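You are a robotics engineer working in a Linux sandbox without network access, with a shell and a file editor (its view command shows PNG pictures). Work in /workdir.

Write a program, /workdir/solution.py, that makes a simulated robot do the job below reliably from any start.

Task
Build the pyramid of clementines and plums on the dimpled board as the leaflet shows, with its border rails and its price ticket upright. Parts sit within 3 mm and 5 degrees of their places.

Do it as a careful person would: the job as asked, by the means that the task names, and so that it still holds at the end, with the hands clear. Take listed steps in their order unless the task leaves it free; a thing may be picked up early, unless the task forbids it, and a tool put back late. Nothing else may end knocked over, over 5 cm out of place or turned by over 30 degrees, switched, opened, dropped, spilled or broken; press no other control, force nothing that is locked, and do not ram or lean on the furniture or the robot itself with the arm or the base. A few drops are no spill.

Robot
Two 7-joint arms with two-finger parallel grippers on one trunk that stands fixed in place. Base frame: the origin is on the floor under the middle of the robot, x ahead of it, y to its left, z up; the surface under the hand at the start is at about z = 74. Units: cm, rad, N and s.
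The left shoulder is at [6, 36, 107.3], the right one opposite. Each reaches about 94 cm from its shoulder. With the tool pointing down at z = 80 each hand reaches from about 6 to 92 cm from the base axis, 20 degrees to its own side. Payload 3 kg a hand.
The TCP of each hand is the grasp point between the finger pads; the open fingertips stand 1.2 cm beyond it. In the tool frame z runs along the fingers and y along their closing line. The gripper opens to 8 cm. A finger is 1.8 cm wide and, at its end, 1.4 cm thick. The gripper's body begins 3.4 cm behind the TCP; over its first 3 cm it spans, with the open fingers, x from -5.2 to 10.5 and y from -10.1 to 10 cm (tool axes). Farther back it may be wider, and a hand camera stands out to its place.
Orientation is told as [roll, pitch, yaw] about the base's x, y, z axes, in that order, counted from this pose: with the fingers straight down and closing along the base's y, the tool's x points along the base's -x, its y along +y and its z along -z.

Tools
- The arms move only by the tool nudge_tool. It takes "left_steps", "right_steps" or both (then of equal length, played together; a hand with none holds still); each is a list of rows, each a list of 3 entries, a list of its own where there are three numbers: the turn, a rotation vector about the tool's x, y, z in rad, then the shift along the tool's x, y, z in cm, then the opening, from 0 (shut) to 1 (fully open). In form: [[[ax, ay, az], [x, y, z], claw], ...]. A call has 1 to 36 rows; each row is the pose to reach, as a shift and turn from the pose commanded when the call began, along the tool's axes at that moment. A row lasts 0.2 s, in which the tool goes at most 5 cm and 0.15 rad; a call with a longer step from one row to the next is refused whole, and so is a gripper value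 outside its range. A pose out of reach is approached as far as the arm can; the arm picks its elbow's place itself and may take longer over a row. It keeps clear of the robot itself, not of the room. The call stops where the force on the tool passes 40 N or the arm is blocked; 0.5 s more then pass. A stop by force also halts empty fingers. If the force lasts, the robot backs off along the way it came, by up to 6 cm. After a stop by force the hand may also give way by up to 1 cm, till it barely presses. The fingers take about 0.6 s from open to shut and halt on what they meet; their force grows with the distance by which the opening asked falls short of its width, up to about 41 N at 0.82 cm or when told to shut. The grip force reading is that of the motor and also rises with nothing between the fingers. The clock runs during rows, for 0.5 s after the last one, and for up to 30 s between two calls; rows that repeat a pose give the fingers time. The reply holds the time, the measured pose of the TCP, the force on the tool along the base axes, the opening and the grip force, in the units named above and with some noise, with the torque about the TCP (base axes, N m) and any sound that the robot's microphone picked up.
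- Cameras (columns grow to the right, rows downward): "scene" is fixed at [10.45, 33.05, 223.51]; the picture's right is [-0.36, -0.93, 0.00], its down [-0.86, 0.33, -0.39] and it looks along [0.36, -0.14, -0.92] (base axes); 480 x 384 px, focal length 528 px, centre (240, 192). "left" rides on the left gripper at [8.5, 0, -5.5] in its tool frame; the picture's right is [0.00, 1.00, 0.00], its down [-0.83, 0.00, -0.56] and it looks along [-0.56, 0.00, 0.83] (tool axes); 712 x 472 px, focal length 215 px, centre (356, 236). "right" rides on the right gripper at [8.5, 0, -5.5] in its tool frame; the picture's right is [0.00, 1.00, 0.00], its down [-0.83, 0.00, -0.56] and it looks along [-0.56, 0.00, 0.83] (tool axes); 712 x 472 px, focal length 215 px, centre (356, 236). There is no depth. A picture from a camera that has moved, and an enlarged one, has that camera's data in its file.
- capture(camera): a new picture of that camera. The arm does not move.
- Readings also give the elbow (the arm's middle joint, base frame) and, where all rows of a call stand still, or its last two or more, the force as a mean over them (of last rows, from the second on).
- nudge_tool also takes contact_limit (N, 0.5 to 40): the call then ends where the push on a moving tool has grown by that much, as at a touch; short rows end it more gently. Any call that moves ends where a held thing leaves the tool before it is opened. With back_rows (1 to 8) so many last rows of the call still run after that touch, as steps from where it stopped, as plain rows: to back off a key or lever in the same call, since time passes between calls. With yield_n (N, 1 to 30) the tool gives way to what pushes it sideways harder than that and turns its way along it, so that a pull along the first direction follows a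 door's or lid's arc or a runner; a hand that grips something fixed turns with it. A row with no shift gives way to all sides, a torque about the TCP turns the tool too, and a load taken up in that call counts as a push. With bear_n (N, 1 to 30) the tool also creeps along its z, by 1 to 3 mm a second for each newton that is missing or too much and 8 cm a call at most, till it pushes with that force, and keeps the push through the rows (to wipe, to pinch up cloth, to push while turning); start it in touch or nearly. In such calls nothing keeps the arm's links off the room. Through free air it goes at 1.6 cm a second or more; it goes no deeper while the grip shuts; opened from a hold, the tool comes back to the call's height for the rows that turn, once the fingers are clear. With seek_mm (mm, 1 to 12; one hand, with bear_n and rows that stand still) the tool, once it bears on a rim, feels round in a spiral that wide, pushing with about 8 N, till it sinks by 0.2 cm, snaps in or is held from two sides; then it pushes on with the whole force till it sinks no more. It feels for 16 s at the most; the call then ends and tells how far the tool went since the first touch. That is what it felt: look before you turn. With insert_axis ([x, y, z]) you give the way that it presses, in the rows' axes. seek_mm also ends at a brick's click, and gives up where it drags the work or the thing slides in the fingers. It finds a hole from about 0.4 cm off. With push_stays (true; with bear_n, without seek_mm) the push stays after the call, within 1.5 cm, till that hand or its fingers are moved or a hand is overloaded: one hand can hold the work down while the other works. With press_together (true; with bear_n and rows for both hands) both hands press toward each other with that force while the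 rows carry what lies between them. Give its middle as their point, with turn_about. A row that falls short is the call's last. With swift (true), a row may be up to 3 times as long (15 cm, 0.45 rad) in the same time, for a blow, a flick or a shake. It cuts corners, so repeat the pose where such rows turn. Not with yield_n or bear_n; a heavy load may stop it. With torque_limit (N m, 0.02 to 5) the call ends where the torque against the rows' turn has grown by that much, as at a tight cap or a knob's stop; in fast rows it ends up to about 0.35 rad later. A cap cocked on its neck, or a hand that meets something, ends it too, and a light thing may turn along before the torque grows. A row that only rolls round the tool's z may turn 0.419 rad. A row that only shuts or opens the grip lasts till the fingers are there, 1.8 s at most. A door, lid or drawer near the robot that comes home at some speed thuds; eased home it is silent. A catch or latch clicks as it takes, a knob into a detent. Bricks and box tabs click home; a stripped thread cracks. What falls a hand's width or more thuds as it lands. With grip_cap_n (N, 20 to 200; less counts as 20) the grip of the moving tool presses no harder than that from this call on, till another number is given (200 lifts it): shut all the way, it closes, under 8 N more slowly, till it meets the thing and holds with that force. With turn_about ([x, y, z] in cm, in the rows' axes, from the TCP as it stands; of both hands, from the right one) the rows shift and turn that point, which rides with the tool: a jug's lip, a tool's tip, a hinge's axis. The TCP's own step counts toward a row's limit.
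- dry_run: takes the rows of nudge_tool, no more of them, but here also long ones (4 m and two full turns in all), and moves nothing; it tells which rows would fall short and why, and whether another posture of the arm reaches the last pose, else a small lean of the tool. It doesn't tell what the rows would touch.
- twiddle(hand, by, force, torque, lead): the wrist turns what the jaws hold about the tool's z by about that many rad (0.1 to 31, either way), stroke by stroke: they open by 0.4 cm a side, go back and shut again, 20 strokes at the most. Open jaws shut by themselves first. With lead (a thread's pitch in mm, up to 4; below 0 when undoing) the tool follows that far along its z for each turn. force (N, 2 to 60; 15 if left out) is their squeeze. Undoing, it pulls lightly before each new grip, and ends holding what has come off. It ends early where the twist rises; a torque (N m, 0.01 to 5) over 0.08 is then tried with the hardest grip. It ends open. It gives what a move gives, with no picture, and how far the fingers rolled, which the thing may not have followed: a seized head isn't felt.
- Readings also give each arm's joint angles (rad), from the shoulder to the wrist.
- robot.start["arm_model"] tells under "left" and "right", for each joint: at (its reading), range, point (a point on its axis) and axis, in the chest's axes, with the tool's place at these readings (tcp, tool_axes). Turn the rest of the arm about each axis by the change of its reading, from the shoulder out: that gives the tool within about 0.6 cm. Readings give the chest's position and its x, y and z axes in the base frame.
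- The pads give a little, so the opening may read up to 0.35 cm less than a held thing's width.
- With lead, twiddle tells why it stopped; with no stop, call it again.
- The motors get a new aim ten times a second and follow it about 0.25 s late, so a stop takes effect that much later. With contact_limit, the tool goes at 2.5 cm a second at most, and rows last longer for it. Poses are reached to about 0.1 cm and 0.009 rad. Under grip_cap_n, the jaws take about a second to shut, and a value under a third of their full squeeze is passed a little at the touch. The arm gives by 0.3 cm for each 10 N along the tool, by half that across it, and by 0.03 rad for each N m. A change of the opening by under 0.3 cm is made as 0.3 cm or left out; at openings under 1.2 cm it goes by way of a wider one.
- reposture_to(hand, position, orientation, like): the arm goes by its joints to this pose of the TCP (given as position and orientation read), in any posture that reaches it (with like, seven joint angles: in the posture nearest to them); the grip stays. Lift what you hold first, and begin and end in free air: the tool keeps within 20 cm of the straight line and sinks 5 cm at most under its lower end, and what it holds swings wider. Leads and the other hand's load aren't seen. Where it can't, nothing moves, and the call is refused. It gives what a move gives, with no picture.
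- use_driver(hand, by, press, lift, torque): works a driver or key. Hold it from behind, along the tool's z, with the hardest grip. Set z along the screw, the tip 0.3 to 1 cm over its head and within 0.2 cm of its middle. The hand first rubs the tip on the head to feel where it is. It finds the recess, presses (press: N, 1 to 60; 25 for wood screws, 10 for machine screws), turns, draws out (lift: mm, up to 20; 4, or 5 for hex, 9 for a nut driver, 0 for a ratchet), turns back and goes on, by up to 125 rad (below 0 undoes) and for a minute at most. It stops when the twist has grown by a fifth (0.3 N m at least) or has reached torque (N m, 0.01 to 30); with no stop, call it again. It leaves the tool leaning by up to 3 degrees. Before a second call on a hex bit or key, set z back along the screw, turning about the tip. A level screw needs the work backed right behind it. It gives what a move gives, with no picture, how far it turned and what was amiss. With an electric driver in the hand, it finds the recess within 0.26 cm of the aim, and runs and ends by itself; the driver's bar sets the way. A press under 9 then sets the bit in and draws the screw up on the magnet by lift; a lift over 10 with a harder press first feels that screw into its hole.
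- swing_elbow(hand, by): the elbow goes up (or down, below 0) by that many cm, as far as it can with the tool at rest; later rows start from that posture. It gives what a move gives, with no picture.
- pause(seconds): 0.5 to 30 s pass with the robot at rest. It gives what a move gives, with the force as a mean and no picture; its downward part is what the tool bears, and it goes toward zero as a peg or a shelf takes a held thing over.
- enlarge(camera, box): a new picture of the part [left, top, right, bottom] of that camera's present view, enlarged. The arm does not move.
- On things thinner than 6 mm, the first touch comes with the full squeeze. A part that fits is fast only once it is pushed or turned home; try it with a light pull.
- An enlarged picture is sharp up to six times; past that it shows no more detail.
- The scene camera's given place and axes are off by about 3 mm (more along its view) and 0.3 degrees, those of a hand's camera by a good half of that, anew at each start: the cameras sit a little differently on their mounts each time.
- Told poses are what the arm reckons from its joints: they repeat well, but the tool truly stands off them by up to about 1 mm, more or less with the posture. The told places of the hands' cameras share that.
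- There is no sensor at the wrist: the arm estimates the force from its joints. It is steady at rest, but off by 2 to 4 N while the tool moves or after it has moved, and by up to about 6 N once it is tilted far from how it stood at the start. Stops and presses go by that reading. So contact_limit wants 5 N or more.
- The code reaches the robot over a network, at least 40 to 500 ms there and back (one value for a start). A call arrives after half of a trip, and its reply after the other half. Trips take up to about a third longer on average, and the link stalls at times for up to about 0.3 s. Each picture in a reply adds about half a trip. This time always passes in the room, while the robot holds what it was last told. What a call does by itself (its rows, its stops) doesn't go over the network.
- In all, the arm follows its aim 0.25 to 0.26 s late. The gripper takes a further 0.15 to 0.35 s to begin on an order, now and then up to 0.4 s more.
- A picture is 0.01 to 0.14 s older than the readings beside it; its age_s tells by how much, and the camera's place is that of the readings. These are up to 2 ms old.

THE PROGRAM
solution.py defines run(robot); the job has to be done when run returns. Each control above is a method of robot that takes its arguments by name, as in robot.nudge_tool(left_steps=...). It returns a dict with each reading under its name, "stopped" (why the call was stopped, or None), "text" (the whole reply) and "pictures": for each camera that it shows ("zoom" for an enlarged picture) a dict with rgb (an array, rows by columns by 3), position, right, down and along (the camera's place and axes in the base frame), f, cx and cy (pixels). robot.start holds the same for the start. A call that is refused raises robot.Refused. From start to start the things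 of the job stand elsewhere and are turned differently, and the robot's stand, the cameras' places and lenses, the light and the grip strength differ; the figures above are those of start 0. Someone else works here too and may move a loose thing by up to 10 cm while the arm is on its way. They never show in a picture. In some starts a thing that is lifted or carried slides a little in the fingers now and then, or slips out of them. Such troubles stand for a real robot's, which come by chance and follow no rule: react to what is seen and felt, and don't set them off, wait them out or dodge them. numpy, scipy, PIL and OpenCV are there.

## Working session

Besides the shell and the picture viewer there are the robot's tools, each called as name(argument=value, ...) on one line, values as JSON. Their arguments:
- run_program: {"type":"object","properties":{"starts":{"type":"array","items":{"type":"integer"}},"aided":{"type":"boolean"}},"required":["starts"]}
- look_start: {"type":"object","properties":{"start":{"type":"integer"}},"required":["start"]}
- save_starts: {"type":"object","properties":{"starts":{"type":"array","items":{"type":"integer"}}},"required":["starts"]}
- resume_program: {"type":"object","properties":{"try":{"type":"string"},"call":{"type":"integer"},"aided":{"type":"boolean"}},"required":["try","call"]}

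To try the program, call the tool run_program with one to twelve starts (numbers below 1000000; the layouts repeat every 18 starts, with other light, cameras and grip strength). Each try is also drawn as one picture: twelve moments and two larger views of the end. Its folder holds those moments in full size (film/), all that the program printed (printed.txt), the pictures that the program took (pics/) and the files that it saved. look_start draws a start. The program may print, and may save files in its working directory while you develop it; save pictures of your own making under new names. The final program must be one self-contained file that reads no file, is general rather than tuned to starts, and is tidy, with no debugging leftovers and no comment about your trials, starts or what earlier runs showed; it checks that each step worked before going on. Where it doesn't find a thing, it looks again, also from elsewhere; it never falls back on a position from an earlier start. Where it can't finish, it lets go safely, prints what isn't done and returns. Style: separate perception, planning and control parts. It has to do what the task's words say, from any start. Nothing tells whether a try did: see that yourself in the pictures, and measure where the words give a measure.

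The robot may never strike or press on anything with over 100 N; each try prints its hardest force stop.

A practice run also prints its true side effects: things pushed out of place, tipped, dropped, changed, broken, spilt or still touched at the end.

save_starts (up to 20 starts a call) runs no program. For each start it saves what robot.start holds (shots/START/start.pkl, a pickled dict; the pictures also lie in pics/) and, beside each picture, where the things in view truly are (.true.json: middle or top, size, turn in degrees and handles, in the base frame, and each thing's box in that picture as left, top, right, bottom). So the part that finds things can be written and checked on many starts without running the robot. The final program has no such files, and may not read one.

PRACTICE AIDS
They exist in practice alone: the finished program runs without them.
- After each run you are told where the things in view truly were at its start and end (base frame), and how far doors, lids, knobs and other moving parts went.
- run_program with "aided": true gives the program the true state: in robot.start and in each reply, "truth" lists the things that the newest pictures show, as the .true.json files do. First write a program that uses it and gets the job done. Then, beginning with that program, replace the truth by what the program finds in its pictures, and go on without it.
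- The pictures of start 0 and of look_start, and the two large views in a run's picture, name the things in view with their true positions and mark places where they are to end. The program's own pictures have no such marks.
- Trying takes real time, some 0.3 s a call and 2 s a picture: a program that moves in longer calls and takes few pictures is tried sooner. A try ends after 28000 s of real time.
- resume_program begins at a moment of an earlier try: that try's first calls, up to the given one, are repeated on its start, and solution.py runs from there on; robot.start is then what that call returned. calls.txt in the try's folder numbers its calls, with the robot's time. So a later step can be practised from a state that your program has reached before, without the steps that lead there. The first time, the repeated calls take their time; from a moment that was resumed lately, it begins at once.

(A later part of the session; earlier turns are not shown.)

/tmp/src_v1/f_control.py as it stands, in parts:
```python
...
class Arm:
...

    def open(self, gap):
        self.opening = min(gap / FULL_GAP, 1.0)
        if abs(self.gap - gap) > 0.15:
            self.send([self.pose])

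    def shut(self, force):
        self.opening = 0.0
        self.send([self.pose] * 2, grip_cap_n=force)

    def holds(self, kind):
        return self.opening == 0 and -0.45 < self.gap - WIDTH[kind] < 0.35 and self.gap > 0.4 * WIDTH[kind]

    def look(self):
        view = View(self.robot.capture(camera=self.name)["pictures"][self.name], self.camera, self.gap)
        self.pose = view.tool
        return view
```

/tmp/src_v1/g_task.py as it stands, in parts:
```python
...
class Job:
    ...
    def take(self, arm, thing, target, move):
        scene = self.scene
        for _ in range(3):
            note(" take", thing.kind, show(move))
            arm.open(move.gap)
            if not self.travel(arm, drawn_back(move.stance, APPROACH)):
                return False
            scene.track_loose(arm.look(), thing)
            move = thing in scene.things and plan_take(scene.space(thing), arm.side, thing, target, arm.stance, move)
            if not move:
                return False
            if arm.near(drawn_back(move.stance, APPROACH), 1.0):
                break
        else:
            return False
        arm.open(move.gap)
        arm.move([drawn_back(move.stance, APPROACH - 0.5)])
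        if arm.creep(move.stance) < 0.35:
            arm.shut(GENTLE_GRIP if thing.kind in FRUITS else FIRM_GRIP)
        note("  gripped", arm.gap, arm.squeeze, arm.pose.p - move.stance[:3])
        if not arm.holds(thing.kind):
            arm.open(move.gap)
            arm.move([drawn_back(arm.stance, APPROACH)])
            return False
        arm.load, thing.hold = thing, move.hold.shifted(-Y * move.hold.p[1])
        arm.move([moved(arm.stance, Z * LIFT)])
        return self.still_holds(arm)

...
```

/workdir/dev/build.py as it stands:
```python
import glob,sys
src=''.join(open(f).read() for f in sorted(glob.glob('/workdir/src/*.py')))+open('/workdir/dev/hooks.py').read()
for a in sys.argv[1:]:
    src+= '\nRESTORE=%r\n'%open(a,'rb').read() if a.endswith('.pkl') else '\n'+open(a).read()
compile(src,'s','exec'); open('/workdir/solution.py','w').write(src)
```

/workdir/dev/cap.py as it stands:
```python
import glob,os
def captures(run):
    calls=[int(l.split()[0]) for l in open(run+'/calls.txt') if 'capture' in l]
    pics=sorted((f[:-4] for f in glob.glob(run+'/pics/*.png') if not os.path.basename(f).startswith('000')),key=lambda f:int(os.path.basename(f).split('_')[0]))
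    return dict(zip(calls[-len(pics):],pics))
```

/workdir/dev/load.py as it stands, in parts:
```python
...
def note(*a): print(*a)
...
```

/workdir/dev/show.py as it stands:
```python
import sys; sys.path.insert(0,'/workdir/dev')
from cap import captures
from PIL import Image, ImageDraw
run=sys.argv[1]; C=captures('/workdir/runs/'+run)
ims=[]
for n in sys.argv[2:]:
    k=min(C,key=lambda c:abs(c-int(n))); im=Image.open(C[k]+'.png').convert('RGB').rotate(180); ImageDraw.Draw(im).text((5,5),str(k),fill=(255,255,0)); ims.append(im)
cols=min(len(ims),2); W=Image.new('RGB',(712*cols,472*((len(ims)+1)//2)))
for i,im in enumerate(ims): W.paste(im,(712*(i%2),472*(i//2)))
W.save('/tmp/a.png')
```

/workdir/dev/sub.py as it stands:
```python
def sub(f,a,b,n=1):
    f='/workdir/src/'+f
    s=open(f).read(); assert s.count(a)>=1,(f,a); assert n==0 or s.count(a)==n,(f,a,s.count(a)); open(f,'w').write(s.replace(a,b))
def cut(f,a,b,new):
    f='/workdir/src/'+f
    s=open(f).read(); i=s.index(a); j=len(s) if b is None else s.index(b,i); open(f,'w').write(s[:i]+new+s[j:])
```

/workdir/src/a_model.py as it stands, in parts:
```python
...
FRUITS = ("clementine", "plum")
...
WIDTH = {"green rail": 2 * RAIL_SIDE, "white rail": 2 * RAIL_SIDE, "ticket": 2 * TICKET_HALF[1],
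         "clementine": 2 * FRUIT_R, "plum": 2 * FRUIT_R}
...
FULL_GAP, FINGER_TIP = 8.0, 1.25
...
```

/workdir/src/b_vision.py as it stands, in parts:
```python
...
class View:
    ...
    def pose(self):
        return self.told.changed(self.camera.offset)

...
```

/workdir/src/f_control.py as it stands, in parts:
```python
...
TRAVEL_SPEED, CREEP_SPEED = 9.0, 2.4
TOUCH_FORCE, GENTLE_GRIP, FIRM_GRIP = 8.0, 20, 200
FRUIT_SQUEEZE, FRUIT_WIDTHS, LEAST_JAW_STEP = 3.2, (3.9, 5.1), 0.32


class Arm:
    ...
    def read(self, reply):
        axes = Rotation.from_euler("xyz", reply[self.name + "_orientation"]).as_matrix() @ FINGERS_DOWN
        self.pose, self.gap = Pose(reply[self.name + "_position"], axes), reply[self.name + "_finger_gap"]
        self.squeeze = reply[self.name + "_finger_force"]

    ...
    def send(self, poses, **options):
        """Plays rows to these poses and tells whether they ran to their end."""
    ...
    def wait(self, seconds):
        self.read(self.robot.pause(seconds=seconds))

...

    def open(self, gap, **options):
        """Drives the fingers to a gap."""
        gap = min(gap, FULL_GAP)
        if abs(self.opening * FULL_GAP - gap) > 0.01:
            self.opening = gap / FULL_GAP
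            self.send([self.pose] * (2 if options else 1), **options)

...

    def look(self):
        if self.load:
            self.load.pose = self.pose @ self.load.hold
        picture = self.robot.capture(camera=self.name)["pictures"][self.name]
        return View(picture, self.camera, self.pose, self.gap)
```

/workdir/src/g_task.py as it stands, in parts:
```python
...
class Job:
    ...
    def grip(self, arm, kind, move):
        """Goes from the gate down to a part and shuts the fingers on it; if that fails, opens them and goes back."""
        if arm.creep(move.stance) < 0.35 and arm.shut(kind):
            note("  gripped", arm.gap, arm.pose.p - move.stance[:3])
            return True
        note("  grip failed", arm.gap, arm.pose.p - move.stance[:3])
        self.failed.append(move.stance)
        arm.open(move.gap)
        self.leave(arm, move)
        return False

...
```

resume_program(try="019_start0", call=277)

```text
start 0: the program ran to its end; ended at 862 s after 151 calls; force stops 0; side effects: none; picture: runs/023_start0/film.png
truly, at the start (base frame, cm): dimpled display board middle [62.3, 8.2, 76.7], turned -93.0 degrees; green border rail middle [51.6, -25.6, 75.4], turned -84.0 degrees; green border rail middle [57.9, -22.1, 75.4], turned -88.0 degrees; white border rail middle [62.3, -21.3, 75.4], turned -89.0 degrees; white border rail middle [66.4, -21.7, 75.4], turned -90.0 degrees; clementine middle [57.0, 46.3, 77.1], turned -161.0 degrees; clementine middle [57.0, 39.5, 77.1], turned -160.0 degrees; clementine middle [48.3, 40.0, 76.4], turned 46.0 degrees; clementine middle [48.5, 27.6, 76.4], turned -134.0 degrees; clementine middle [63.7, 46.2, 77.1], turned -71.0 degrees; clementine middle [48.9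, 48.1, 76.4], turned 1.0 degrees; clementine middle [63.7, 32.6, 77.1], turned 57.0 degrees; clementine middle [63.8, 25.8, 77.1], turned -74.0 degrees; clementine middle [71.9, 56.8, 76.4], turned -7.0 degrees; clementine middle [89.5, 33.2, 76.4], turned 53.0 degrees; plum middle [85.9, -21.3, 76.4], turned -134.0 degrees
truly, at the end (base frame, cm): dimpled display board middle [59.8, 8.2, 76.7], turned -92.0 degrees; green border rail middle [51.7, 8.6, 77.6], turned -92.0 degrees; green border rail middle [70.4, 7.7, 77.6], turned -93.0 degrees; white border rail middle [61.5, 17.5, 77.6], turned -2.0 degrees; white border rail middle [60.7, -1.2, 77.6], turned -2.0 degrees; clementine middle [55.8, 14.0, 78.3], turned -164.0 degrees; clementine middle [66.7, 7.9, 78.3], turned -102.0 degrees; clementine middle [55.2, 3.0, 78.4], turned -37.0 degrees; clementine middle [60.9, 2.5, 78.3], turned 164.0 degrees; clementine middle [61.1, 8.3, 78.3], turned -74.0 degrees; clementine middle [66.4, 2.4, 78.3], turned -17.0 degrees; clementine middle [61.3, 13.8, 78.3], turned 53.0 degrees; clementine middle [55.5, 8.4, 78.3], turned -44.0 degrees; clementine middle [66.9, 13.6, 78.3], turned -7.0 degrees; clementine middle [89.5, 33.2, 76.4], turned 53.0 degrees; plum middle [85.9, -21.3, 76.4], turned -134.0 degrees

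SUMMARY 151 calls 0 s
```

```bash
cd /workdir && cat $(ls -d runs/*_start0 | tail -1)/log.txt; python3 dev/build.py
```

```text
5.9 4.5 4.66/8>4.66/8.5 4.64/8>4.66/7.9 4.64/9>4.66/7.7 4.64/8>4.64/8.0 4.64/8>4.64/7.9 4.64/8>4.64/8.7 4.70/6>4.70/6.7 4.68/7>4.68/7.2 4.66/8>4.66/7.6 4.66/8>4.64/8.4
7.2 4.5 4.64/8>4.64/8.0 4.70/6>4.70/6.8 4.68/8>4.68/7.4 4.66/8>4.66/7.4 4.64/8>4.64/7.9 4.64/8>4.64/8.1
5.9 4.42 4.62/10>4.60/9.2 4.62/9>4.62/8.9 4.64/9>4.64/8.7 4.64/8>4.64/8.0 4.64/8>4.64/8.0 4.64/8>4.64/8.1 4.64/9>4.64/8.0 4.64/8>4.64/8.4 4.64/8>4.64/7.9 4.64/9>4.64/8.2
7.9 4.42 4.64/8>4.64/8.2 4.64/8>4.64/8.3 4.62/8>4.64/7.9 4.64/9>4.64/8.3 4.64/8>4.64/8.1 4.64/8>4.64/8.2
5.9 4.5 4.68/6>4.68/6.1
5.9 4.3 4.56/11>4.58/11.9 4.56/12>4.56/12.4 4.56/12>4.56/12.2 4.56/13>4.56/11.8
5.9 4.5 4.64/7>4.64/7.2
5.9 4.2 4.48/13>4.48/12.9 4.48/12>4.48/11.9 4.48/12>4.48/12.3
5.9 4.5 4.62/6>4.62/6.2
5.9 4.1 4.42/15>4.40/14.5 4.36/14>4.36/14.0 4.38/13>4.38/12.3
5.9 4.5 4.58/4>4.58/4.0
5.9 4.0 4.32/14>4.32/14.9 4.32/15>4.32/14.7 4.30/15>4.30/14.8
5.9 4.5 4.56/3>4.56/3.0
```

```bash
cd /workdir && cat > /tmp/e1.py <<'E'
exec(open('/workdir/dev/sub.py').read())
cut('f_control.py','    def open(self','    def look(self','''    def open(self, gap):
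        """Drives the fingers to a gap."""
        gap = min(gap, FULL_GAP)
        if abs(self.opening * FULL_GAP - gap) > 0.01:
            self.opening = gap / FULL_GAP
            self.send([self.pose])

    def shut(self, kind):
        """Grips a part, and tells whether it is there.  Fruit would bruise in the shut jaws, so it is only pinched."""
        self.open(WIDTH[kind] - FRUIT_PINCH if kind in FRUITS else 0.0)
        if not self.holds(kind):
            self.wait(1.0)
        return self.holds(kind)

    def holds(self, kind):
        return 0.4 * WIDTH[kind] < self.gap < WIDTH[kind] + 0.35 and self.squeeze > LEAST_SQUEEZE

''')
sub('f_control.py','''TOUCH_FORCE, GENTLE_GRIP, FIRM_GRIP = 8.0, 20, 200
FRUIT_SQUEEZE, FRUIT_WIDTHS, LEAST_JAW_STEP = 3.2, (3.9, 5.1), 0.32
''','''TOUCH_FORCE, LEAST_SQUEEZE, FRUIT_PINCH = 8.0, 1.5, 0.54
''')
sub('g_task.py','''note("  gripped", arm.gap, arm.pose.p''','''note("  gripped", arm.gap, arm.squeeze, arm.pose.p''')
E
python3 /tmp/e1.py; python3 dev/build.py
```

```text
(no output)
```

run_program(starts=[19,20,22,24,25,26,28,29])

```text
start 19: the program ran to its end; ended at 804 s after 342 calls; force stops 0; side effects: none; picture: runs/024_start19/film.png
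truly, at the start (base frame, cm): dimpled display board middle [60.8, 14.2, 76.7], turned 1.0 degrees; green border rail middle [52.0, -18.1, 75.4], turned -96.0 degrees; green border rail middle [57.6, -11.7, 75.4], turned -95.0 degrees; white border rail middle [62.8, -13.7, 75.4], turned -94.0 degrees; white border rail middle [67.9, -12.7, 75.4], turned -92.0 degrees; clementine middle [56.5, 69.4, 76.4], turned 101.0 degrees; clementine middle [49.1, 57.7, 76.4], turned -118.0 degrees; clementine middle [58.4, 40.9, 77.1], turned 96.0 degrees; clementine middle [58.5, 34.1, 77.1], turned 14.0 degrees; clementine middle [64.8, 54.7, 77.1], turned -70.0 degrees; clementine middle [64.9, 47.9, 77.1], turned 50.0 degrees; clementine middle [65.1, 41.1, 77.1], turned 58.0 degrees; clementine middle [86.2, 59.1, 76.4], turned -96.0 degrees; clementine middle [64.0, 66.8, 76.4], turned 171.0 degrees; clementine middle [48.5, 34.4, 76.4], turned -6.0 degrees; plum middle [76.3, -8.0, 77.1], turned 143.0 degrees
truly, at the end (base frame, cm): dimpled display board middle [60.7, 14.2, 76.7], turned 1.0 degrees; green border rail middle [60.8, 6.1, 77.6], turned -179.0 degrees; green border rail middle [60.6, 24.8, 77.6], turned -179.0 degrees; white border rail middle [51.3, 15.3, 77.6], turned -89.0 degrees; white border rail middle [70.1, 15.5, 77.6], turned -89.0 degrees; clementine middle [66.4, 10.0, 78.3], turned 67.0 degrees; clementine middle [60.7, 15.5, 78.3], turned -119.0 degrees; clementine middle [60.8, 9.9, 78.3], turned 67.0 degrees; clementine middle [55.1, 15.4, 78.3], turned 45.0 degrees; clementine middle [55.2, 9.8, 78.3], turned -69.0 degrees; clementine middle [55.0, 21.0, 78.3], turned 51.0 degrees; clementine middle [66.3, 15.5, 78.3], turned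 119.0 degrees; clementine middle [60.7, 15.6, 84.2], turned -136.0 degrees; clementine middle [66.2, 21.1, 78.3], turned 167.0 degrees; clementine middle [60.6, 21.1, 78.3], turned -66.0 degrees; plum middle [57.9, 18.2, 81.3], turned 121.0 degrees
[62 175] lost green rail [ 51.94 -17.92  78.53]
Not finished: no ticket can be taken.  Still to be placed: ticket.
SUMMARY 342 calls 803 s

start 20: the program ran to its end; ended at 539 s after 218 calls; force stops 0; side effects: none; picture: runs/024_start20/film.png
truly, at the start (base frame, cm): dimpled display board middle [53.3, 8.1, 76.7], turned -92.0 degrees; green border rail middle [38.8, -16.0, 75.4], turned -89.0 degrees; green border rail middle [47.6, -37.2, 75.4], turned -172.0 degrees; white border rail middle [43.1, -15.7, 75.4], turned -94.0 degrees; white border rail middle [50.7, -22.1, 75.4], turned -97.0 degrees; clementine middle [39.5, 53.1, 76.4], turned 146.0 degrees; clementine middle [79.5, 48.2, 76.4], turned 79.0 degrees; clementine middle [48.9, 36.4, 77.1], turned 96.0 degrees; clementine middle [40.0, 28.2, 76.4], turned -37.0 degrees; clementine middle [55.3, 50.1, 77.1], turned -70.0 degrees; clementine middle [55.9, 64.2, 76.4], turned 164.0 degrees; clementine middle [55.6, 36.5, 77.1], turned 58.0 degrees; clementine middle [55.7, 29.7, 77.1], turned -73.0 degrees; clementine middle [74.2, 60.8, 76.4], turned -90.0 degrees; clementine middle [62.3, 43.5, 77.1], turned -89.0 degrees; plum middle [65.3, -9.9, 77.1], turned 145.0 degrees
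truly, at the end (base frame, cm): dimpled display board middle [49.9, 8.0, 76.7], turned -92.0 degrees; green border rail middle [60.6, 7.6, 77.6], turned -92.0 degrees; green border rail middle [41.8, 8.2, 77.6], turned -92.0 degrees; white border rail middle [45.2, -15.6, 75.0], turned -82.0 degrees; white border rail middle [51.0, -1.4, 77.6], turned 178.0 degrees; clementine middle [39.5, 53.1, 76.4], turned 146.0 degrees; clementine middle [79.5, 48.2, 76.4], turned 79.0 degrees; clementine middle [48.9, 36.4, 77.1], turned 96.0 degrees; clementine middle [40.0, 28.2, 76.4], turned -37.0 degrees; clementine middle [55.3, 50.1, 77.1], turned -70.0 degrees; clementine middle [55.9, 64.2, 76.4], turned 164.0 degrees; clementine middle [55.6, 36.5, 77.1], turned 58.0 degrees; clementine middle [55.7, 29.7, 77.1], turned -73.0 degrees; clementine middle [74.2, 60.8, 76.4], turned -90.0 degrees; clementine middle [62.3, 43.5, 77.1], turned -89.0 degrees; plum middle [65.3, -9.9, 77.1], turned 145.0 degrees
[104 254] lost green rail [ 39.03 -15.89  75.06]
[126 300] lost white rail [ 43.12 -15.8   78.5 ]
Not finished: no white rail can be taken.  Still to be placed: white rail, clementine, clementine, c
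SUMMARY 218 calls 539 s

start 22: the program ran to its end; ended at 795 s after 372 calls; force stops 0; side effects: none; picture: runs/024_start22/film.png
truly, at the start (base frame, cm): dimpled display board middle [61.7, 8.2, 76.7], turned -97.0 degrees; green border rail middle [49.4, -23.6, 75.4], turned -91.0 degrees; green border rail middle [53.8, -26.9, 75.4], turned -89.0 degrees; white border rail middle [59.2, -24.0, 75.4], turned -91.0 degrees; white border rail middle [59.0, -8.8, 75.4], turned -171.0 degrees; clementine middle [82.0, 56.7, 76.4], turned 168.0 degrees; clementine middle [52.5, 56.9, 76.4], turned -110.0 degrees; clementine middle [57.0, 32.6, 77.1], turned 95.0 degrees; clementine middle [57.0, 25.8, 77.1], turned 13.0 degrees; clementine middle [46.8, 44.3, 76.4], turned -150.0 degrees; clementine middle [88.6, 37.2, 76.4], turned 96.0 degrees; clementine middle [47.1, 36.0, 76.4], turned 138.0 degrees; clementine middle [63.8, 25.8, 77.1], turned -74.0 degrees; clementine middle [66.1, 57.8, 76.4], turned 163.0 degrees; clementine middle [49.7, 27.0, 76.4], turned 55.0 degrees; plum middle [87.5, -21.3, 76.4], turned 80.0 degrees
truly, at the end (base frame, cm): dimpled display board middle [60.1, 8.1, 76.7], turned -97.0 degrees; green border rail middle [70.7, 6.8, 77.6], turned -97.0 degrees; green border rail middle [52.0, 9.0, 77.6], turned -97.0 degrees; white border rail middle [62.6, 17.3, 77.6], turned -7.0 degrees; white border rail middle [60.3, -1.4, 77.6], turned 173.0 degrees; clementine middle [67.7, 12.9, 78.3], turned 157.0 degrees; clementine middle [61.5, 8.0, 78.3], turned -116.0 degrees; clementine middle [66.9, 7.3, 78.3], turned 149.0 degrees; clementine middle [55.9, 8.7, 78.3], turned 36.0 degrees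; clementine middle [56.5, 14.2, 78.3], turned -67.0 degrees; clementine middle [61.4, 8.0, 84.3], turned 103.0 degrees; clementine middle [55.2, 3.1, 78.3], turned 119.0 degrees; clementine middle [60.7, 2.3, 78.3], turned -140.0 degrees; clementine middle [66.3, 1.7, 78.3], turned 157.0 degrees; clementine middle [62.0, 13.6, 78.4], turned 46.0 degrees; plum middle [64.5, 10.5, 81.3], turned 88.0 degrees
The pyramid is built.
SUMMARY 372 calls 795 s

start 24: the program ran to its end; ended at 739 s after 353 calls; force stops 0; side effects: none; picture: runs/024_start24/film.png
truly, at the start (base frame, cm): dimpled display board middle [52.1, 9.5, 76.7], turned -75.0 degrees; green border rail middle [42.9, -20.6, 75.4], turned -87.0 degrees; green border rail middle [47.0, -18.0, 75.4], turned -90.0 degrees; white border rail middle [51.8, -19.8, 75.4], turned -91.0 degrees; white border rail middle [56.4, -21.8, 75.4], turned -86.0 degrees; clementine middle [55.9, 62.1, 76.4], turned 50.0 degrees; clementine middle [38.9, 36.5, 76.4], turned 111.0 degrees; clementine middle [47.0, 37.6, 77.1], turned 95.0 degrees; clementine middle [47.0, 30.8, 77.1], turned 13.0 degrees; clementine middle [53.7, 51.2, 77.1], turned -71.0 degrees; clementine middle [38.7, 44.6, 76.4], turned 39.0 degrees; clementine middle [53.7, 37.6, 77.1], turned 57.0 degrees; clementine middle [53.8, 30.8, 77.1], turned -74.0 degrees; clementine middle [76.1, 49.8, 76.4], turned -172.0 degrees; clementine middle [76.2, 38.6, 76.4], turned -165.0 degrees; plum middle [65.3, -9.8, 77.1], turned 145.0 degrees
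truly, at the end (base frame, cm): dimpled display board middle [51.2, 9.3, 76.7], turned -75.0 degrees; green border rail middle [61.6, 11.9, 77.6], turned -76.0 degrees; green border rail middle [43.4, 7.2, 77.6], turned -76.0 degrees; white border rail middle [54.8, 0.5, 77.6], turned -165.0 degrees; white border rail middle [50.1, 18.7, 77.6], turned -165.0 degrees; clementine middle [52.4, 9.7, 84.3], turned 16.0 degrees; clementine middle [45.7, 13.6, 78.3], turned 112.0 degrees; clementine middle [57.9, 11.0, 78.3], turned 153.0 degrees; clementine middle [47.1, 8.2, 78.3], turned 55.0 degrees; clementine middle [56.5, 16.5, 78.3], turned -75.0 degrees; clementine middle [48.4, 2.8, 78.3], turned 39.0 degrees; clementine middle [53.9, 4.1, 78.3], turned 41.0 degrees; clementine middle [51.1, 15.0, 78.3], turned -89.0 degrees; clementine middle [59.3, 5.6, 78.3], turned -126.0 degrees; clementine middle [52.5, 9.5, 78.3], turned -138.0 degrees; plum middle [49.0, 11.7, 81.3], turned 160.0 degrees
The pyramid is built.
SUMMARY 353 calls 739 s

start 25: the program ran to its end; ended at 860 s after 393 calls; force stops 0; side effects: none; picture: runs/024_start25/film.png
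truly, at the start (base frame, cm): dimpled display board middle [47.0, -2.5, 76.7], turned -95.0 degrees; green border rail middle [36.5, -30.3, 75.4], turned -91.0 degrees; green border rail middle [41.9, -28.9, 75.4], turned -82.0 degrees; white border rail middle [47.7, -31.0, 75.4], turned -86.0 degrees; white border rail middle [53.1, -29.2, 75.4], turned -84.0 degrees; clementine middle [34.1, 19.1, 76.4], turned 123.0 degrees; clementine middle [42.0, 34.5, 77.1], turned -160.0 degrees; clementine middle [32.3, 36.7, 76.4], turned 117.0 degrees; clementine middle [42.0, 20.8, 77.1], turned 13.0 degrees; clementine middle [74.0, 30.8, 76.4], turned -20.0 degrees; clementine middle [53.6, 51.0, 76.4], turned -107.0 degrees; clementine middle [34.4, 44.7, 76.4], turned 48.0 degrees; clementine middle [48.8, 20.8, 77.1], turned -74.0 degrees; clementine middle [41.8, 50.2, 76.4], turned -157.0 degrees; clementine middle [73.0, 43.7, 76.4], turned 46.0 degrees; plum middle [60.3, -19.8, 77.1], turned 145.0 degrees
truly, at the end (base frame, cm): dimpled display board middle [45.0, -2.4, 76.7], turned -94.0 degrees; green border rail middle [55.6, -3.3, 77.6], turned -94.0 degrees; green border rail middle [36.9, -1.9, 77.6], turned -94.0 degrees; white border rail middle [46.9, 6.8, 77.6], turned -5.0 degrees; white border rail middle [45.5, -11.9, 77.6], turned -4.0 degrees; clementine middle [40.7, -2.1, 78.3], turned 119.0 degrees; clementine middle [51.9, -2.9, 78.3], turned -106.0 degrees; clementine middle [40.2, -7.7, 78.4], turned 116.0 degrees; clementine middle [46.6, 3.1, 78.3], turned 6.0 degrees; clementine middle [46.4, -2.5, 84.2], turned -50.0 degrees; clementine middle [52.4, 2.6, 78.3], turned -115.0 degrees; clementine middle [41.1, 3.6, 78.3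], turned 100.0 degrees; clementine middle [45.8, -8.2, 78.4], turned -149.0 degrees; clementine middle [46.3, -2.5, 78.3], turned -163.0 degrees; clementine middle [51.4, -8.5, 78.3], turned 80.0 degrees; plum middle [43.3, -5.1, 81.3], turned 137.0 degrees
[270 553] no route [ 72.35 -28.83  81.37  -0.26  -0.     0.  ] [43.6   0.5  86.37  1.49  0
[270 553] no route [ 72.35 -28.83  81.37  -0.26  -0.     0.  ] [43.6   0.5  86.37  1.49  0
[270 553] no route [ 72.35 -28.83  81.37  -0.26  -0.     0.  ] [43.6   0.5  86.37  1.49  0
The pyramid is built.
SUMMARY 393 calls 860 s

start 26: the program ran to its end; ended at 735 s after 338 calls; force stops 0; side effects: none; picture: runs/024_start26/film.png
truly, at the start (base frame, cm): dimpled display board middle [56.6, -5.1, 76.7], turned 93.0 degrees; green border rail middle [46.0, -42.9, 75.4], turned -77.0 degrees; green border rail middle [52.6, -33.8, 75.4], turned -87.0 degrees; white border rail middle [57.5, -32.0, 75.4], turned -89.0 degrees; white border rail middle [62.4, -33.0, 75.4], turned -90.0 degrees; clementine middle [43.9, 37.8, 76.4], turned -180.0 degrees; clementine middle [52.3, 29.0, 77.1], turned -159.0 degrees; clementine middle [52.6, 22.2, 77.1], turned 96.0 degrees; clementine middle [41.8, 10.6, 76.4], turned 2.0 degrees; clementine middle [51.9, 46.7, 76.4], turned 58.0 degrees; clementine middle [65.7, 47.4, 76.4], turned 99.0 degrees; clementine middle [42.9, 20.7, 76.4], turned 141.0 degrees; clementine middle [59.4, 15.6, 77.1], turned -73.0 degrees; clementine middle [82.9, 32.4, 76.4], turned 6.0 degrees; clementine middle [65.9, 29.3, 77.1], turned -89.0 degrees; plum middle [68.5, -23.8, 77.1], turned 146.0 degrees
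truly, at the end (base frame, cm): dimpled display board middle [55.5, -5.2, 76.7], turned 93.0 degrees; green border rail middle [63.5, -4.7, 77.6], turned -87.0 degrees; green border rail middle [44.8, -5.7, 77.6], turned -87.0 degrees; white border rail middle [53.7, 4.1, 77.6], turned -177.0 degrees; white border rail middle [54.7, -14.6, 77.6], turned -177.0 degrees; clementine middle [54.2, -5.2, 78.3], turned -175.0 degrees; clementine middle [48.3, 0.2, 78.3], turned -96.0 degrees; clementine middle [54.4, -10.9, 78.3], turned 100.0 degrees; clementine middle [48.5, -5.5, 78.3], turned 10.0 degrees; clementine middle [60.2, -10.6, 78.4], turned 57.0 degrees; clementine middle [54.1, -5.2, 84.2], turned 56.0 degrees; clementine middle [53.9, 0.4, 78.3], turned -129.0 degrees; clementine middle [59.5, 0.7, 78.3], turned -29.0 degrees; clementine middle [48.7, -11.1, 78.3], turned 179.0 degrees; plum middle [51.2, -2.5, 81.3], turned 145.0 degrees; plum middle [57.1, -7.9, 81.2], turned 176.0 degrees
The pyramid is built.
SUMMARY 338 calls 735 s

start 28: the program ran to its end; ended at 743 s after 354 calls; force stops 0; side effects: none; picture: runs/024_start28/film.png
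truly, at the start (base frame, cm): dimpled display board middle [53.1, 8.0, 76.7], turned -90.0 degrees; green border rail middle [42.4, -16.9, 75.4], turned -90.0 degrees; green border rail middle [47.0, -23.9, 75.4], turned -87.0 degrees; white border rail middle [52.0, -23.3, 75.4], turned -90.0 degrees; white border rail middle [57.3, -22.6, 75.4], turned -85.0 degrees; clementine middle [46.5, 59.4, 76.4], turned 161.0 degrees; clementine middle [77.5, 42.2, 76.4], turned -142.0 degrees; clementine middle [47.0, 32.6, 77.1], turned 95.0 degrees; clementine middle [47.0, 25.8, 77.1], turned 13.0 degrees; clementine middle [53.8, 46.2, 77.1], turned -71.0 degrees; clementine middle [39.3, 49.1, 76.4], turned 21.0 degrees; clementine middle [38.0, 32.4, 76.4], turned 57.0 degrees; clementine middle [53.8, 25.8, 77.1], turned -74.0 degrees; clementine middle [70.2, 54.3, 76.4], turned 19.0 degrees; clementine middle [60.6, 39.4, 77.1], turned -90.0 degrees; plum middle [65.3, -14.9, 77.1], turned 145.0 degrees
truly, at the end (base frame, cm): dimpled display board middle [50.1, 7.9, 76.7], turned -90.0 degrees; green border rail middle [60.7, 7.9, 77.6], turned -90.0 degrees; green border rail middle [42.0, 7.9, 77.6], turned -90.0 degrees; white border rail middle [51.3, -1.5, 77.6], turned -180.0 degrees; white border rail middle [51.3, 17.3, 77.6], turned 0.0 degrees; clementine middle [51.3, 7.9, 84.3], turned 86.0 degrees; clementine middle [57.0, 13.6, 78.3], turned 151.0 degrees; clementine middle [51.4, 2.2, 78.3], turned 97.0 degrees; clementine middle [45.8, 7.9, 78.3], turned -17.0 degrees; clementine middle [45.8, 2.4, 78.3], turned -78.0 degrees; clementine middle [51.3, 7.8, 78.3], turned 22.0 degrees; clementine middle [57.0, 7.8, 78.3], turned 117.0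 degrees; clementine middle [51.5, 13.5, 78.3], turned -163.0 degrees; clementine middle [57.0, 2.2, 78.4], turned 26.0 degrees; clementine middle [45.8, 13.5, 78.3], turned -36.0 degrees; plum middle [48.6, 10.7, 81.3], turned 144.0 degrees
[342 711] lost ticket [38.65  7.98 76.38]
The pyramid is built.
SUMMARY 354 calls 743 s

start 29: the program ran to its end; ended at 932 s after 368 calls; force stops 0; side effects: none; picture: runs/024_start29/film.png
truly, at the start (base frame, cm): dimpled display board middle [54.4, 2.0, 76.7], turned -93.0 degrees; green border rail middle [39.9, -25.3, 75.4], turned 91.0 degrees; green border rail middle [46.1, -24.5, 75.4], turned -103.0 degrees; white border rail middle [53.3, -27.7, 75.4], turned -87.0 degrees; white border rail middle [57.4, -28.0, 75.4], turned -90.0 degrees; clementine middle [37.4, 20.3, 76.4], turned 36.0 degrees; clementine middle [68.2, 52.9, 76.4], turned -173.0 degrees; clementine middle [38.9, 34.4, 76.4], turned -118.0 degrees; clementine middle [39.3, 42.3, 76.4], turned -88.0 degrees; clementine middle [54.9, 40.2, 77.1], turned -69.0 degrees; clementine middle [55.7, 52.8, 76.4], turned 179.0 degrees; clementine middle [55.2, 26.6, 77.1], turned 58.0 degrees; clementine middle [55.4, 19.8, 77.1], turned -72.0 degrees; clementine middle [77.0, 31.0, 76.4], turned -168.0 degrees; clementine middle [61.8, 33.6, 77.1], turned -88.0 degrees; plum middle [65.0, -22.6, 77.1], turned 142.0 degrees
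truly, at the end (base frame, cm): dimpled display board middle [50.4, 2.0, 76.7], turned -93.0 degrees; green border rail middle [61.1, 1.4, 77.6], turned 87.0 degrees; green border rail middle [42.3, 2.4, 77.6], turned -93.0 degrees; white border rail middle [51.3, -7.5, 77.6], turned -3.0 degrees; white border rail middle [52.2, 11.2, 77.6], turned -3.0 degrees; clementine middle [51.4, -3.7, 78.3], turned -27.0 degrees; clementine middle [51.7, 1.9, 84.3], turned 124.0 degrees; clementine middle [45.8, -3.4, 78.3], turned -120.0 degrees; clementine middle [57.0, -4.0, 78.3], turned -91.0 degrees; clementine middle [46.4, 7.9, 78.3], turned -76.0 degrees; clementine middle [57.6, 7.3, 78.3], turned 179.0 degrees; clementine middle [52.0, 7.6, 78.3], turned 52.0 degrees; clementine middle [46.1, 2.2, 78.3], turned -45.0 degrees; clementine middle [51.7, 1.9, 78.3], turned -148.0 degrees; clementine middle [57.3, 1.6, 78.3], turned -31.0 degrees; plum middle [48.8, -0.8, 81.3], turned 139.0 degrees
[78 214] lost white rail [ 57.5  -27.85  78.35]
The pyramid is built.
SUMMARY 368 calls 932 s
```

```bash
cd /workdir; echo 19; awk -F'[][ ]' '($2>=50 && $2<=80) || $2>=335' runs/024_start19/log.txt | cut -c1-190; echo 20; awk -F'[][ ]' '$2>=85 && $2<=150' runs/024_start20/log.txt | cut -c1-190
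```

```text
19
[52 149]   sits green rail 1.0 1.0 0.05 0.23
[52 149] == placed 1 setbacks 0 missing 0
[52 149]  seize green rail [ 52.21 -16.31  76.8 ] yaw 83 lean [0. 0.] gap 4.0 hold [1.8 0.  2.8] cost 1.13
[57 166]   loose green rail 0.96 True [-0.1   0.15 -0.  ]
[60 173]   gripped 1.96 29.1 [ 0.03 -0.01 -0.05]
[61 175]    ! right the held thing left the tool; the commanded pose is now the  [] off [0.03 0.04 0.03] F [-0.1, -0.9, 1.2] gap 0.0
[62 175] lost green rail [ 51.94 -17.92  78.53]
[63 175] == placed 1 setbacks 1 missing 1
[65 184] found [('green rail', [51.9, -17.9, 74.0])]
[65 184]  seize green rail [ 52.02 -16.11  76.8 ] yaw 84 lean [0. 0.] gap 4.0 hold [1.8 0.  2.8] cost 1.35
[68 192]   loose green rail 0.97 True [ 0.02  0.02 -0.  ]
[70 198]   gripped 1.96 28.8 [0.04 0.   0.  ]
[71 200]  put [ 0.  -9.4  2.2] [62.82  6.2  79.  ] yaw 1 lean [0. 0.] gap 2.7 hold [1.8 0.  2.8] cost 0.83
[74 206]   held 1.0 [ 0.    0.02 -0.08] [-0.   -0.27 -0.01]
[77 214]   held 1.0 [ 0.    0.01 -0.  ] [-0.    0.27 -0.11]
[77 214]   seated [ 0.17 -0.01  0.01] 0.26
[80 217]   sits green rail 0.99 1.0 0.01 0.03
[80 217] == placed 2 setbacks 0 missing 0
[80 217]  seize white rail [ 62.94 -11.98  76.45] yaw 86 lean [0. 0.] gap 2.7 hold [1.8  0.   2.45] cost 1.47
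[339 792] == placed 18 setbacks 0 missing 0
Not finished: no ticket can be taken.  Still to be placed: ticket.
20
[85 200]   held 0.73 [-1.22  0.09 -0.36] [-0.03  9.31 -0.42]
[85 200]   board 0.0 [-0.  0.  0.] -0.0
[87 206]   guesses [0.19, 0.14, 0.1]
[87 206]   find board 0.2 [73.87 37.85 74.  ] -75.93
[89 210]   guesses [0.96, 0.18, 0.18]
[89 210]   find board 0.96 [51.26  7.85 74.  ] -91.7
[92 220]    ! right changed by as much as was asked; the commanded pose now lies [] off [-0.07 -0.01  1.03] F [-0.5, 0.6, 3.9] gap 1.93
[101 246] == placed 1 setbacks 2 missing 0
[101 246]  seize green rail [ 38.9  -11.36  77.45] yaw 90 lean [ 0. -1.] gap 2.7 hold [5.5  0.   2.45] cost 4.06
[104 254]   loose green rail 0.38 True [ 0.05  1.   -0.01]
[104 254] lost green rail [ 39.03 -15.89  75.06]
[104 254] found [('green rail', [39.3, -21.7, 74.0])]
[104 254] == placed 1 setbacks 3 missing 0
[104 254]  seize green rail [ 39.15 -16.2   76.8 ] yaw 91 lean [-0. -0.] gap 2.7 hold [5.5 0.  2.8] cost 7.19
[106 259]   loose green rail 0.96 True [-0.01  0.05 -0.  ]
[108 266]   gripped 1.93 42.4 [ 0.   -0.    0.01]
[109 267]  put [0.  9.4 2.2] [60.75 13.06 79.02] yaw 88 lean [0. 0.] gap 2.7 hold [5.5 0.  2.8] cost 0.02
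[112 274]   held 1.0 [ 0.02 -0.   -0.04] [0.   0.17 0.18]
[115 282]   held 1.0 [-0.01  0.01  0.05] [ 0.   -0.12 -0.08]
[115 282]   seated [0.05 0.03 0.03] 0.13
[118 285]   sits green rail 1.0 1.0 0.08 0.06
[118 285] == placed 2 setbacks 0 missing 0
[118 285]  seize white rail [ 43.27 -14.06  76.45] yaw 86 lean [ 0. -0.] gap 4.0 hold [1.8  0.   2.45] cost 0.49
[122 293]   loose white rail 1.0 True [-0.02  0.08 -0.  ]
[124 298]   gripped 1.93 42.0 [0.   0.02 0.01]
[125 300]    ! right the held thing left the tool; the commanded pose is now the  [] off [ 0.02 -0.01  0.  ] F [0.4, 0.0, 1.1] gap 0.0
[126 300] lost white rail [ 43.12 -15.8   78.5 ]
[127 300] == placed 2 setbacks 1 missing 1
[129 310] found []
[129 310]   sits white rail 0.41 0.33 0.17 0.47
[129 310]   sits white rail 0.15 0.0 0.11 0.21
[131 313] found []
[131 313]   sits white rail 0.38 0.13 0.08 0.17
[131 313]   sits white rail 0.2 0.0 0.15 0.6
[133 318] found []
[133 318]   sits white rail 0.0 1.0 0.0 0.0
[133 318]   sits white rail 0.12 0.0 0.04 0.15
[136 328]   sits green rail 0.98 1.0 0.07 0.29
[136 328] found []
[136 328]   sits white rail 0.07 0.0 0.13 0.67
[136 328]   sits white rail 0.11 0.0 0.18 0.35
[138 333] found []
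[138 333]   sits white rail 0.2 0.01 0.29 0.07
[138 333]   sits white rail 0.13 0.09 0.01 0.01
[141 344] found []
[141 344]   sits white rail 0.0 1.0 0.0 0.0
[141 344]   sits white rail 0.07 0.0 0.11 0.03
[143 350] found []
[143 350]   sits white rail 0.0 1.0 0.0 0.0
[143 350]   sits white rail 0.0 1.0 0.0 0.0
[146 359] found []
[146 359]   sits white rail 0.19 0.0 0.24 0.96
[146 359]   sits white rail 0.22 0.68 0.08 0.31
[148 364] found []
[148 364]   sits white rail 0.16 0.0 0.03 0.34
[148 364]   sits white rail 0.0 1.0 0.0 0.0
[150 369] found []
[150 369]   sits white rail 0.16 0.0 0.02 0.26
[150 369]   sits white rail 0.0 1.0 0.0 0.0
```

```bash
cd /workdir && awk -F'[][ ]' '$2>=25 && $2<=85' runs/024_start20/log.txt | cut -c1-190; python3 dev/show.py 024_start20 85 104 122 129; echo 29; awk -F'[][ ]' '$2>=72 && $2<=90' runs/024_start29/log.txt | cut -c1-170
```

```text
[25 66] calibrated [-0.14  0.03  0.41] [-0.02  0.09  0.09] [54.57  7.94 74.  ]
[25 66] found [('clementine', [62.2, 43.5, 77.0]), ('clementine', [55.7, 29.7, 77.1]), ('clementine', [48.8, 36.4, 77.0])]
[25 66] survey [59.82 10.97 74.  ] [69.24 10.88 74.  ] [54.57  7.94 74.  ] -91.9 missing 0
[25 66] == placed 0 setbacks 0 missing 0
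[25 66]  seize green rail [ 49.41 -37.03  76.8 ] yaw 7 lean [-0. -0.] gap 3.2 hold [1.8 0.  2.8] cost 1.59
[28 82]   loose green rail 0.99 True [-0.04  0.03 -0.  ]
[30 88]   gripped 1.93 41.8 [0.01 0.02 0.  ]
[31 90]  put [ 0.  -9.4  2.2] [45.24 10.05 79.  ] yaw 88 lean [0. 0.] gap 2.7 hold [1.8 0.  2.8] cost 0.82
[34 98]   held 1.0 [-0.    0.01 -0.02] [-0.   -0.33  0.24]
[34 98]  put [ 0.  -9.4  2.2] [45.25 10.07 79.03] yaw 87 lean [-0. -0.] gap 2.7 hold [1.8  0.01 2.82] cost 0.40
[36 99]   held 1.0 [-0.01 -0.04 -0.06] [ 0.01  0.12 -0.01]
[39 107]   held 1.0 [-0.    0.05  0.06] [-0.01 -0.05  0.03]
[39 107]   seated [-0.15  0.06  0.07] 0.2
[42 110]   sits green rail 1.0 1.0 0.08 0.21
[42 110] == placed 1 setbacks 0 missing 0
[42 110] pull [-3.3  -0.01 -0.  ]
[42 110]  seize green rail [45.1   6.36 78.99] yaw -91 lean [0. 0.] gap 4.0 hold [1.8 0.  2.8] cost 1.98
[50 134]   gripped 1.93 42.3 [0.01 0.05 0.04]
[54 139] == placed 1 setbacks 1 missing 0
[54 139]  seize green rail [ 38.81 -14.32  76.8 ] yaw 90 lean [ 0. -0.] gap 2.7 hold [1.8 0.  2.8] cost 2.63
[58 153]   loose green rail 0.81 True [ 0.17 -0.74 -0.  ]
[61 161]   gripped 1.93 41.8 [-0.05 -0.02  0.01]
[62 162]  put [0.  9.4 2.2] [60.55  9.54 79.03] yaw 88 lean [0. 0.] gap 2.7 hold [1.8 0.  2.8] cost 0.01
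[65 169]   held 0.91 [ 0.04 -0.01 -0.12] [ 0.   -0.14  0.34]
[65 169]  put [0.  9.4 2.2] [60.7   9.29 79.1 ] yaw 87 lean [-0. -0.] gap 2.7 hold [ 1.76 -0.01  2.92] cost 0.00
[67 170]   held 0.91 [ 0.01 -0.01  0.05] [ 0.   -0.03 -0.04]
[69 177]    ! right changed by as much as was asked; the commanded pose now lies [] off [0.03 0.16 0.94] F [-0.3, 0.3, -0.3] gap 1.93
[70 177]   lowered [0.01 0.06 1.03]
[71 180]  put [0.   9.32 2.2 ] [60.58  9.28 79.07] yaw 87 lean [-0. -0.] gap 2.7 hold [ 1.75 -0.02  2.87] cost 0.00
[73 182]   held 0.96 [0.48 0.01 0.08] [-0.   12.38  0.11]
[73 182]  put [0.   9.32 2.2 ] [60.56  8.19 79.21] yaw 87 lean [ 0. 12.] gap 2.7 hold [ 1.27 -0.01  2.79] cost 0.23
[75 184]   held 0.96 [ 0.01  0.   -0.04] [-0.    0.06  0.11]
[75 184]  put [0.   9.32 2.2 ] [60.56  8.12 79.24] yaw 87 lean [ 0. 12.] gap 2.7 hold [ 1.27 -0.01  2.83] cost 0.00
[77 185]   held 0.78 [-0.17  0.01  0.01] [-0.   -0.11 -0.11]
[79 192]    ! right changed by as much as was asked; the commanded pose now lies [] off [-0.01  0.09  0.91] F [-0.6, 1.7, 2.9] gap 1.93
[80 192]   lowered [0.   0.07 0.94]
[81 195]  put [0.   9.48 2.2 ] [60.73  8.31 79.23] yaw 87 lean [ 0. 12.] gap 2.7 hold [ 1.43 -0.    2.78] cost 0.00
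[83 196]   held 0.7 [-0.47  0.01  0.24] [-0.04 13.36 -0.36]
[83 196]  put [0.   9.48 2.2 ] [60.75  8.1  79.22] yaw 88 lean [ 1. 26.] gap 2.7 hold [1.84 0.   2.45] cost 3.14
[85 200]   held 0.73 [-1.22  0.09 -0.36] [-0.03  9.31 -0.42]
[85 200]   board 0.0 [-0.  0.  0.] -0.0
29
[72 200]   loose white rail 1.0 True [ 0.01  0.01 -0.  ]
[72 200]  seize white rail [ 57.5 -26.2  76.8] yaw 90 lean [0. 0.] gap 2.7 hold [1.8 0.  2.8] cost 3.47
[74 204]   loose white rail 0.99 True [ 0.    0.06 -0.  ]
[76 213]   gripped 1.92 40.1 [-0.03  0.03  0.05]
[77 214]    ! right the held thing left the tool; the commanded pose is now the  [] off [-0.    0.08 -0.14] F [-0.4, 0.2, -1.7] gap 0.0
[78 214] lost white rail [ 57.5  -27.85  78.35]
[79 214] == placed 2 setbacks 1 missing 1
[81 225] found [('white rail', [57.6, -27.9, 74.0])]
[81 225]  seize white rail [ 53.32 -25.91  76.8 ] yaw 92 lean [0. 0.] gap 2.7 hold [1.8 0.  2.8] cost 2.95
[84 237]   loose white rail 0.97 True [-0.08  0.06 -0.  ]
[86 245]   gripped 1.92 39.8 [-0.01  0.04  0.02]
[87 246]  put [9.4 0.  2.2] [49.33 -7.36 78.98] yaw 177 lean [0. 0.] gap 2.7 hold [1.8 0.  2.8] cost 0.38
[90 253]   held 1.0 [0.   0.01 0.04] [-0.   -0.42 -0.27]
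[90 253]  put [9.4 0.  2.2] [49.35 -7.37 78.94] yaw 177 lean [ 0. -0.] gap 2.7 hold [1.8  0.01 2.76] cost 0.00
```

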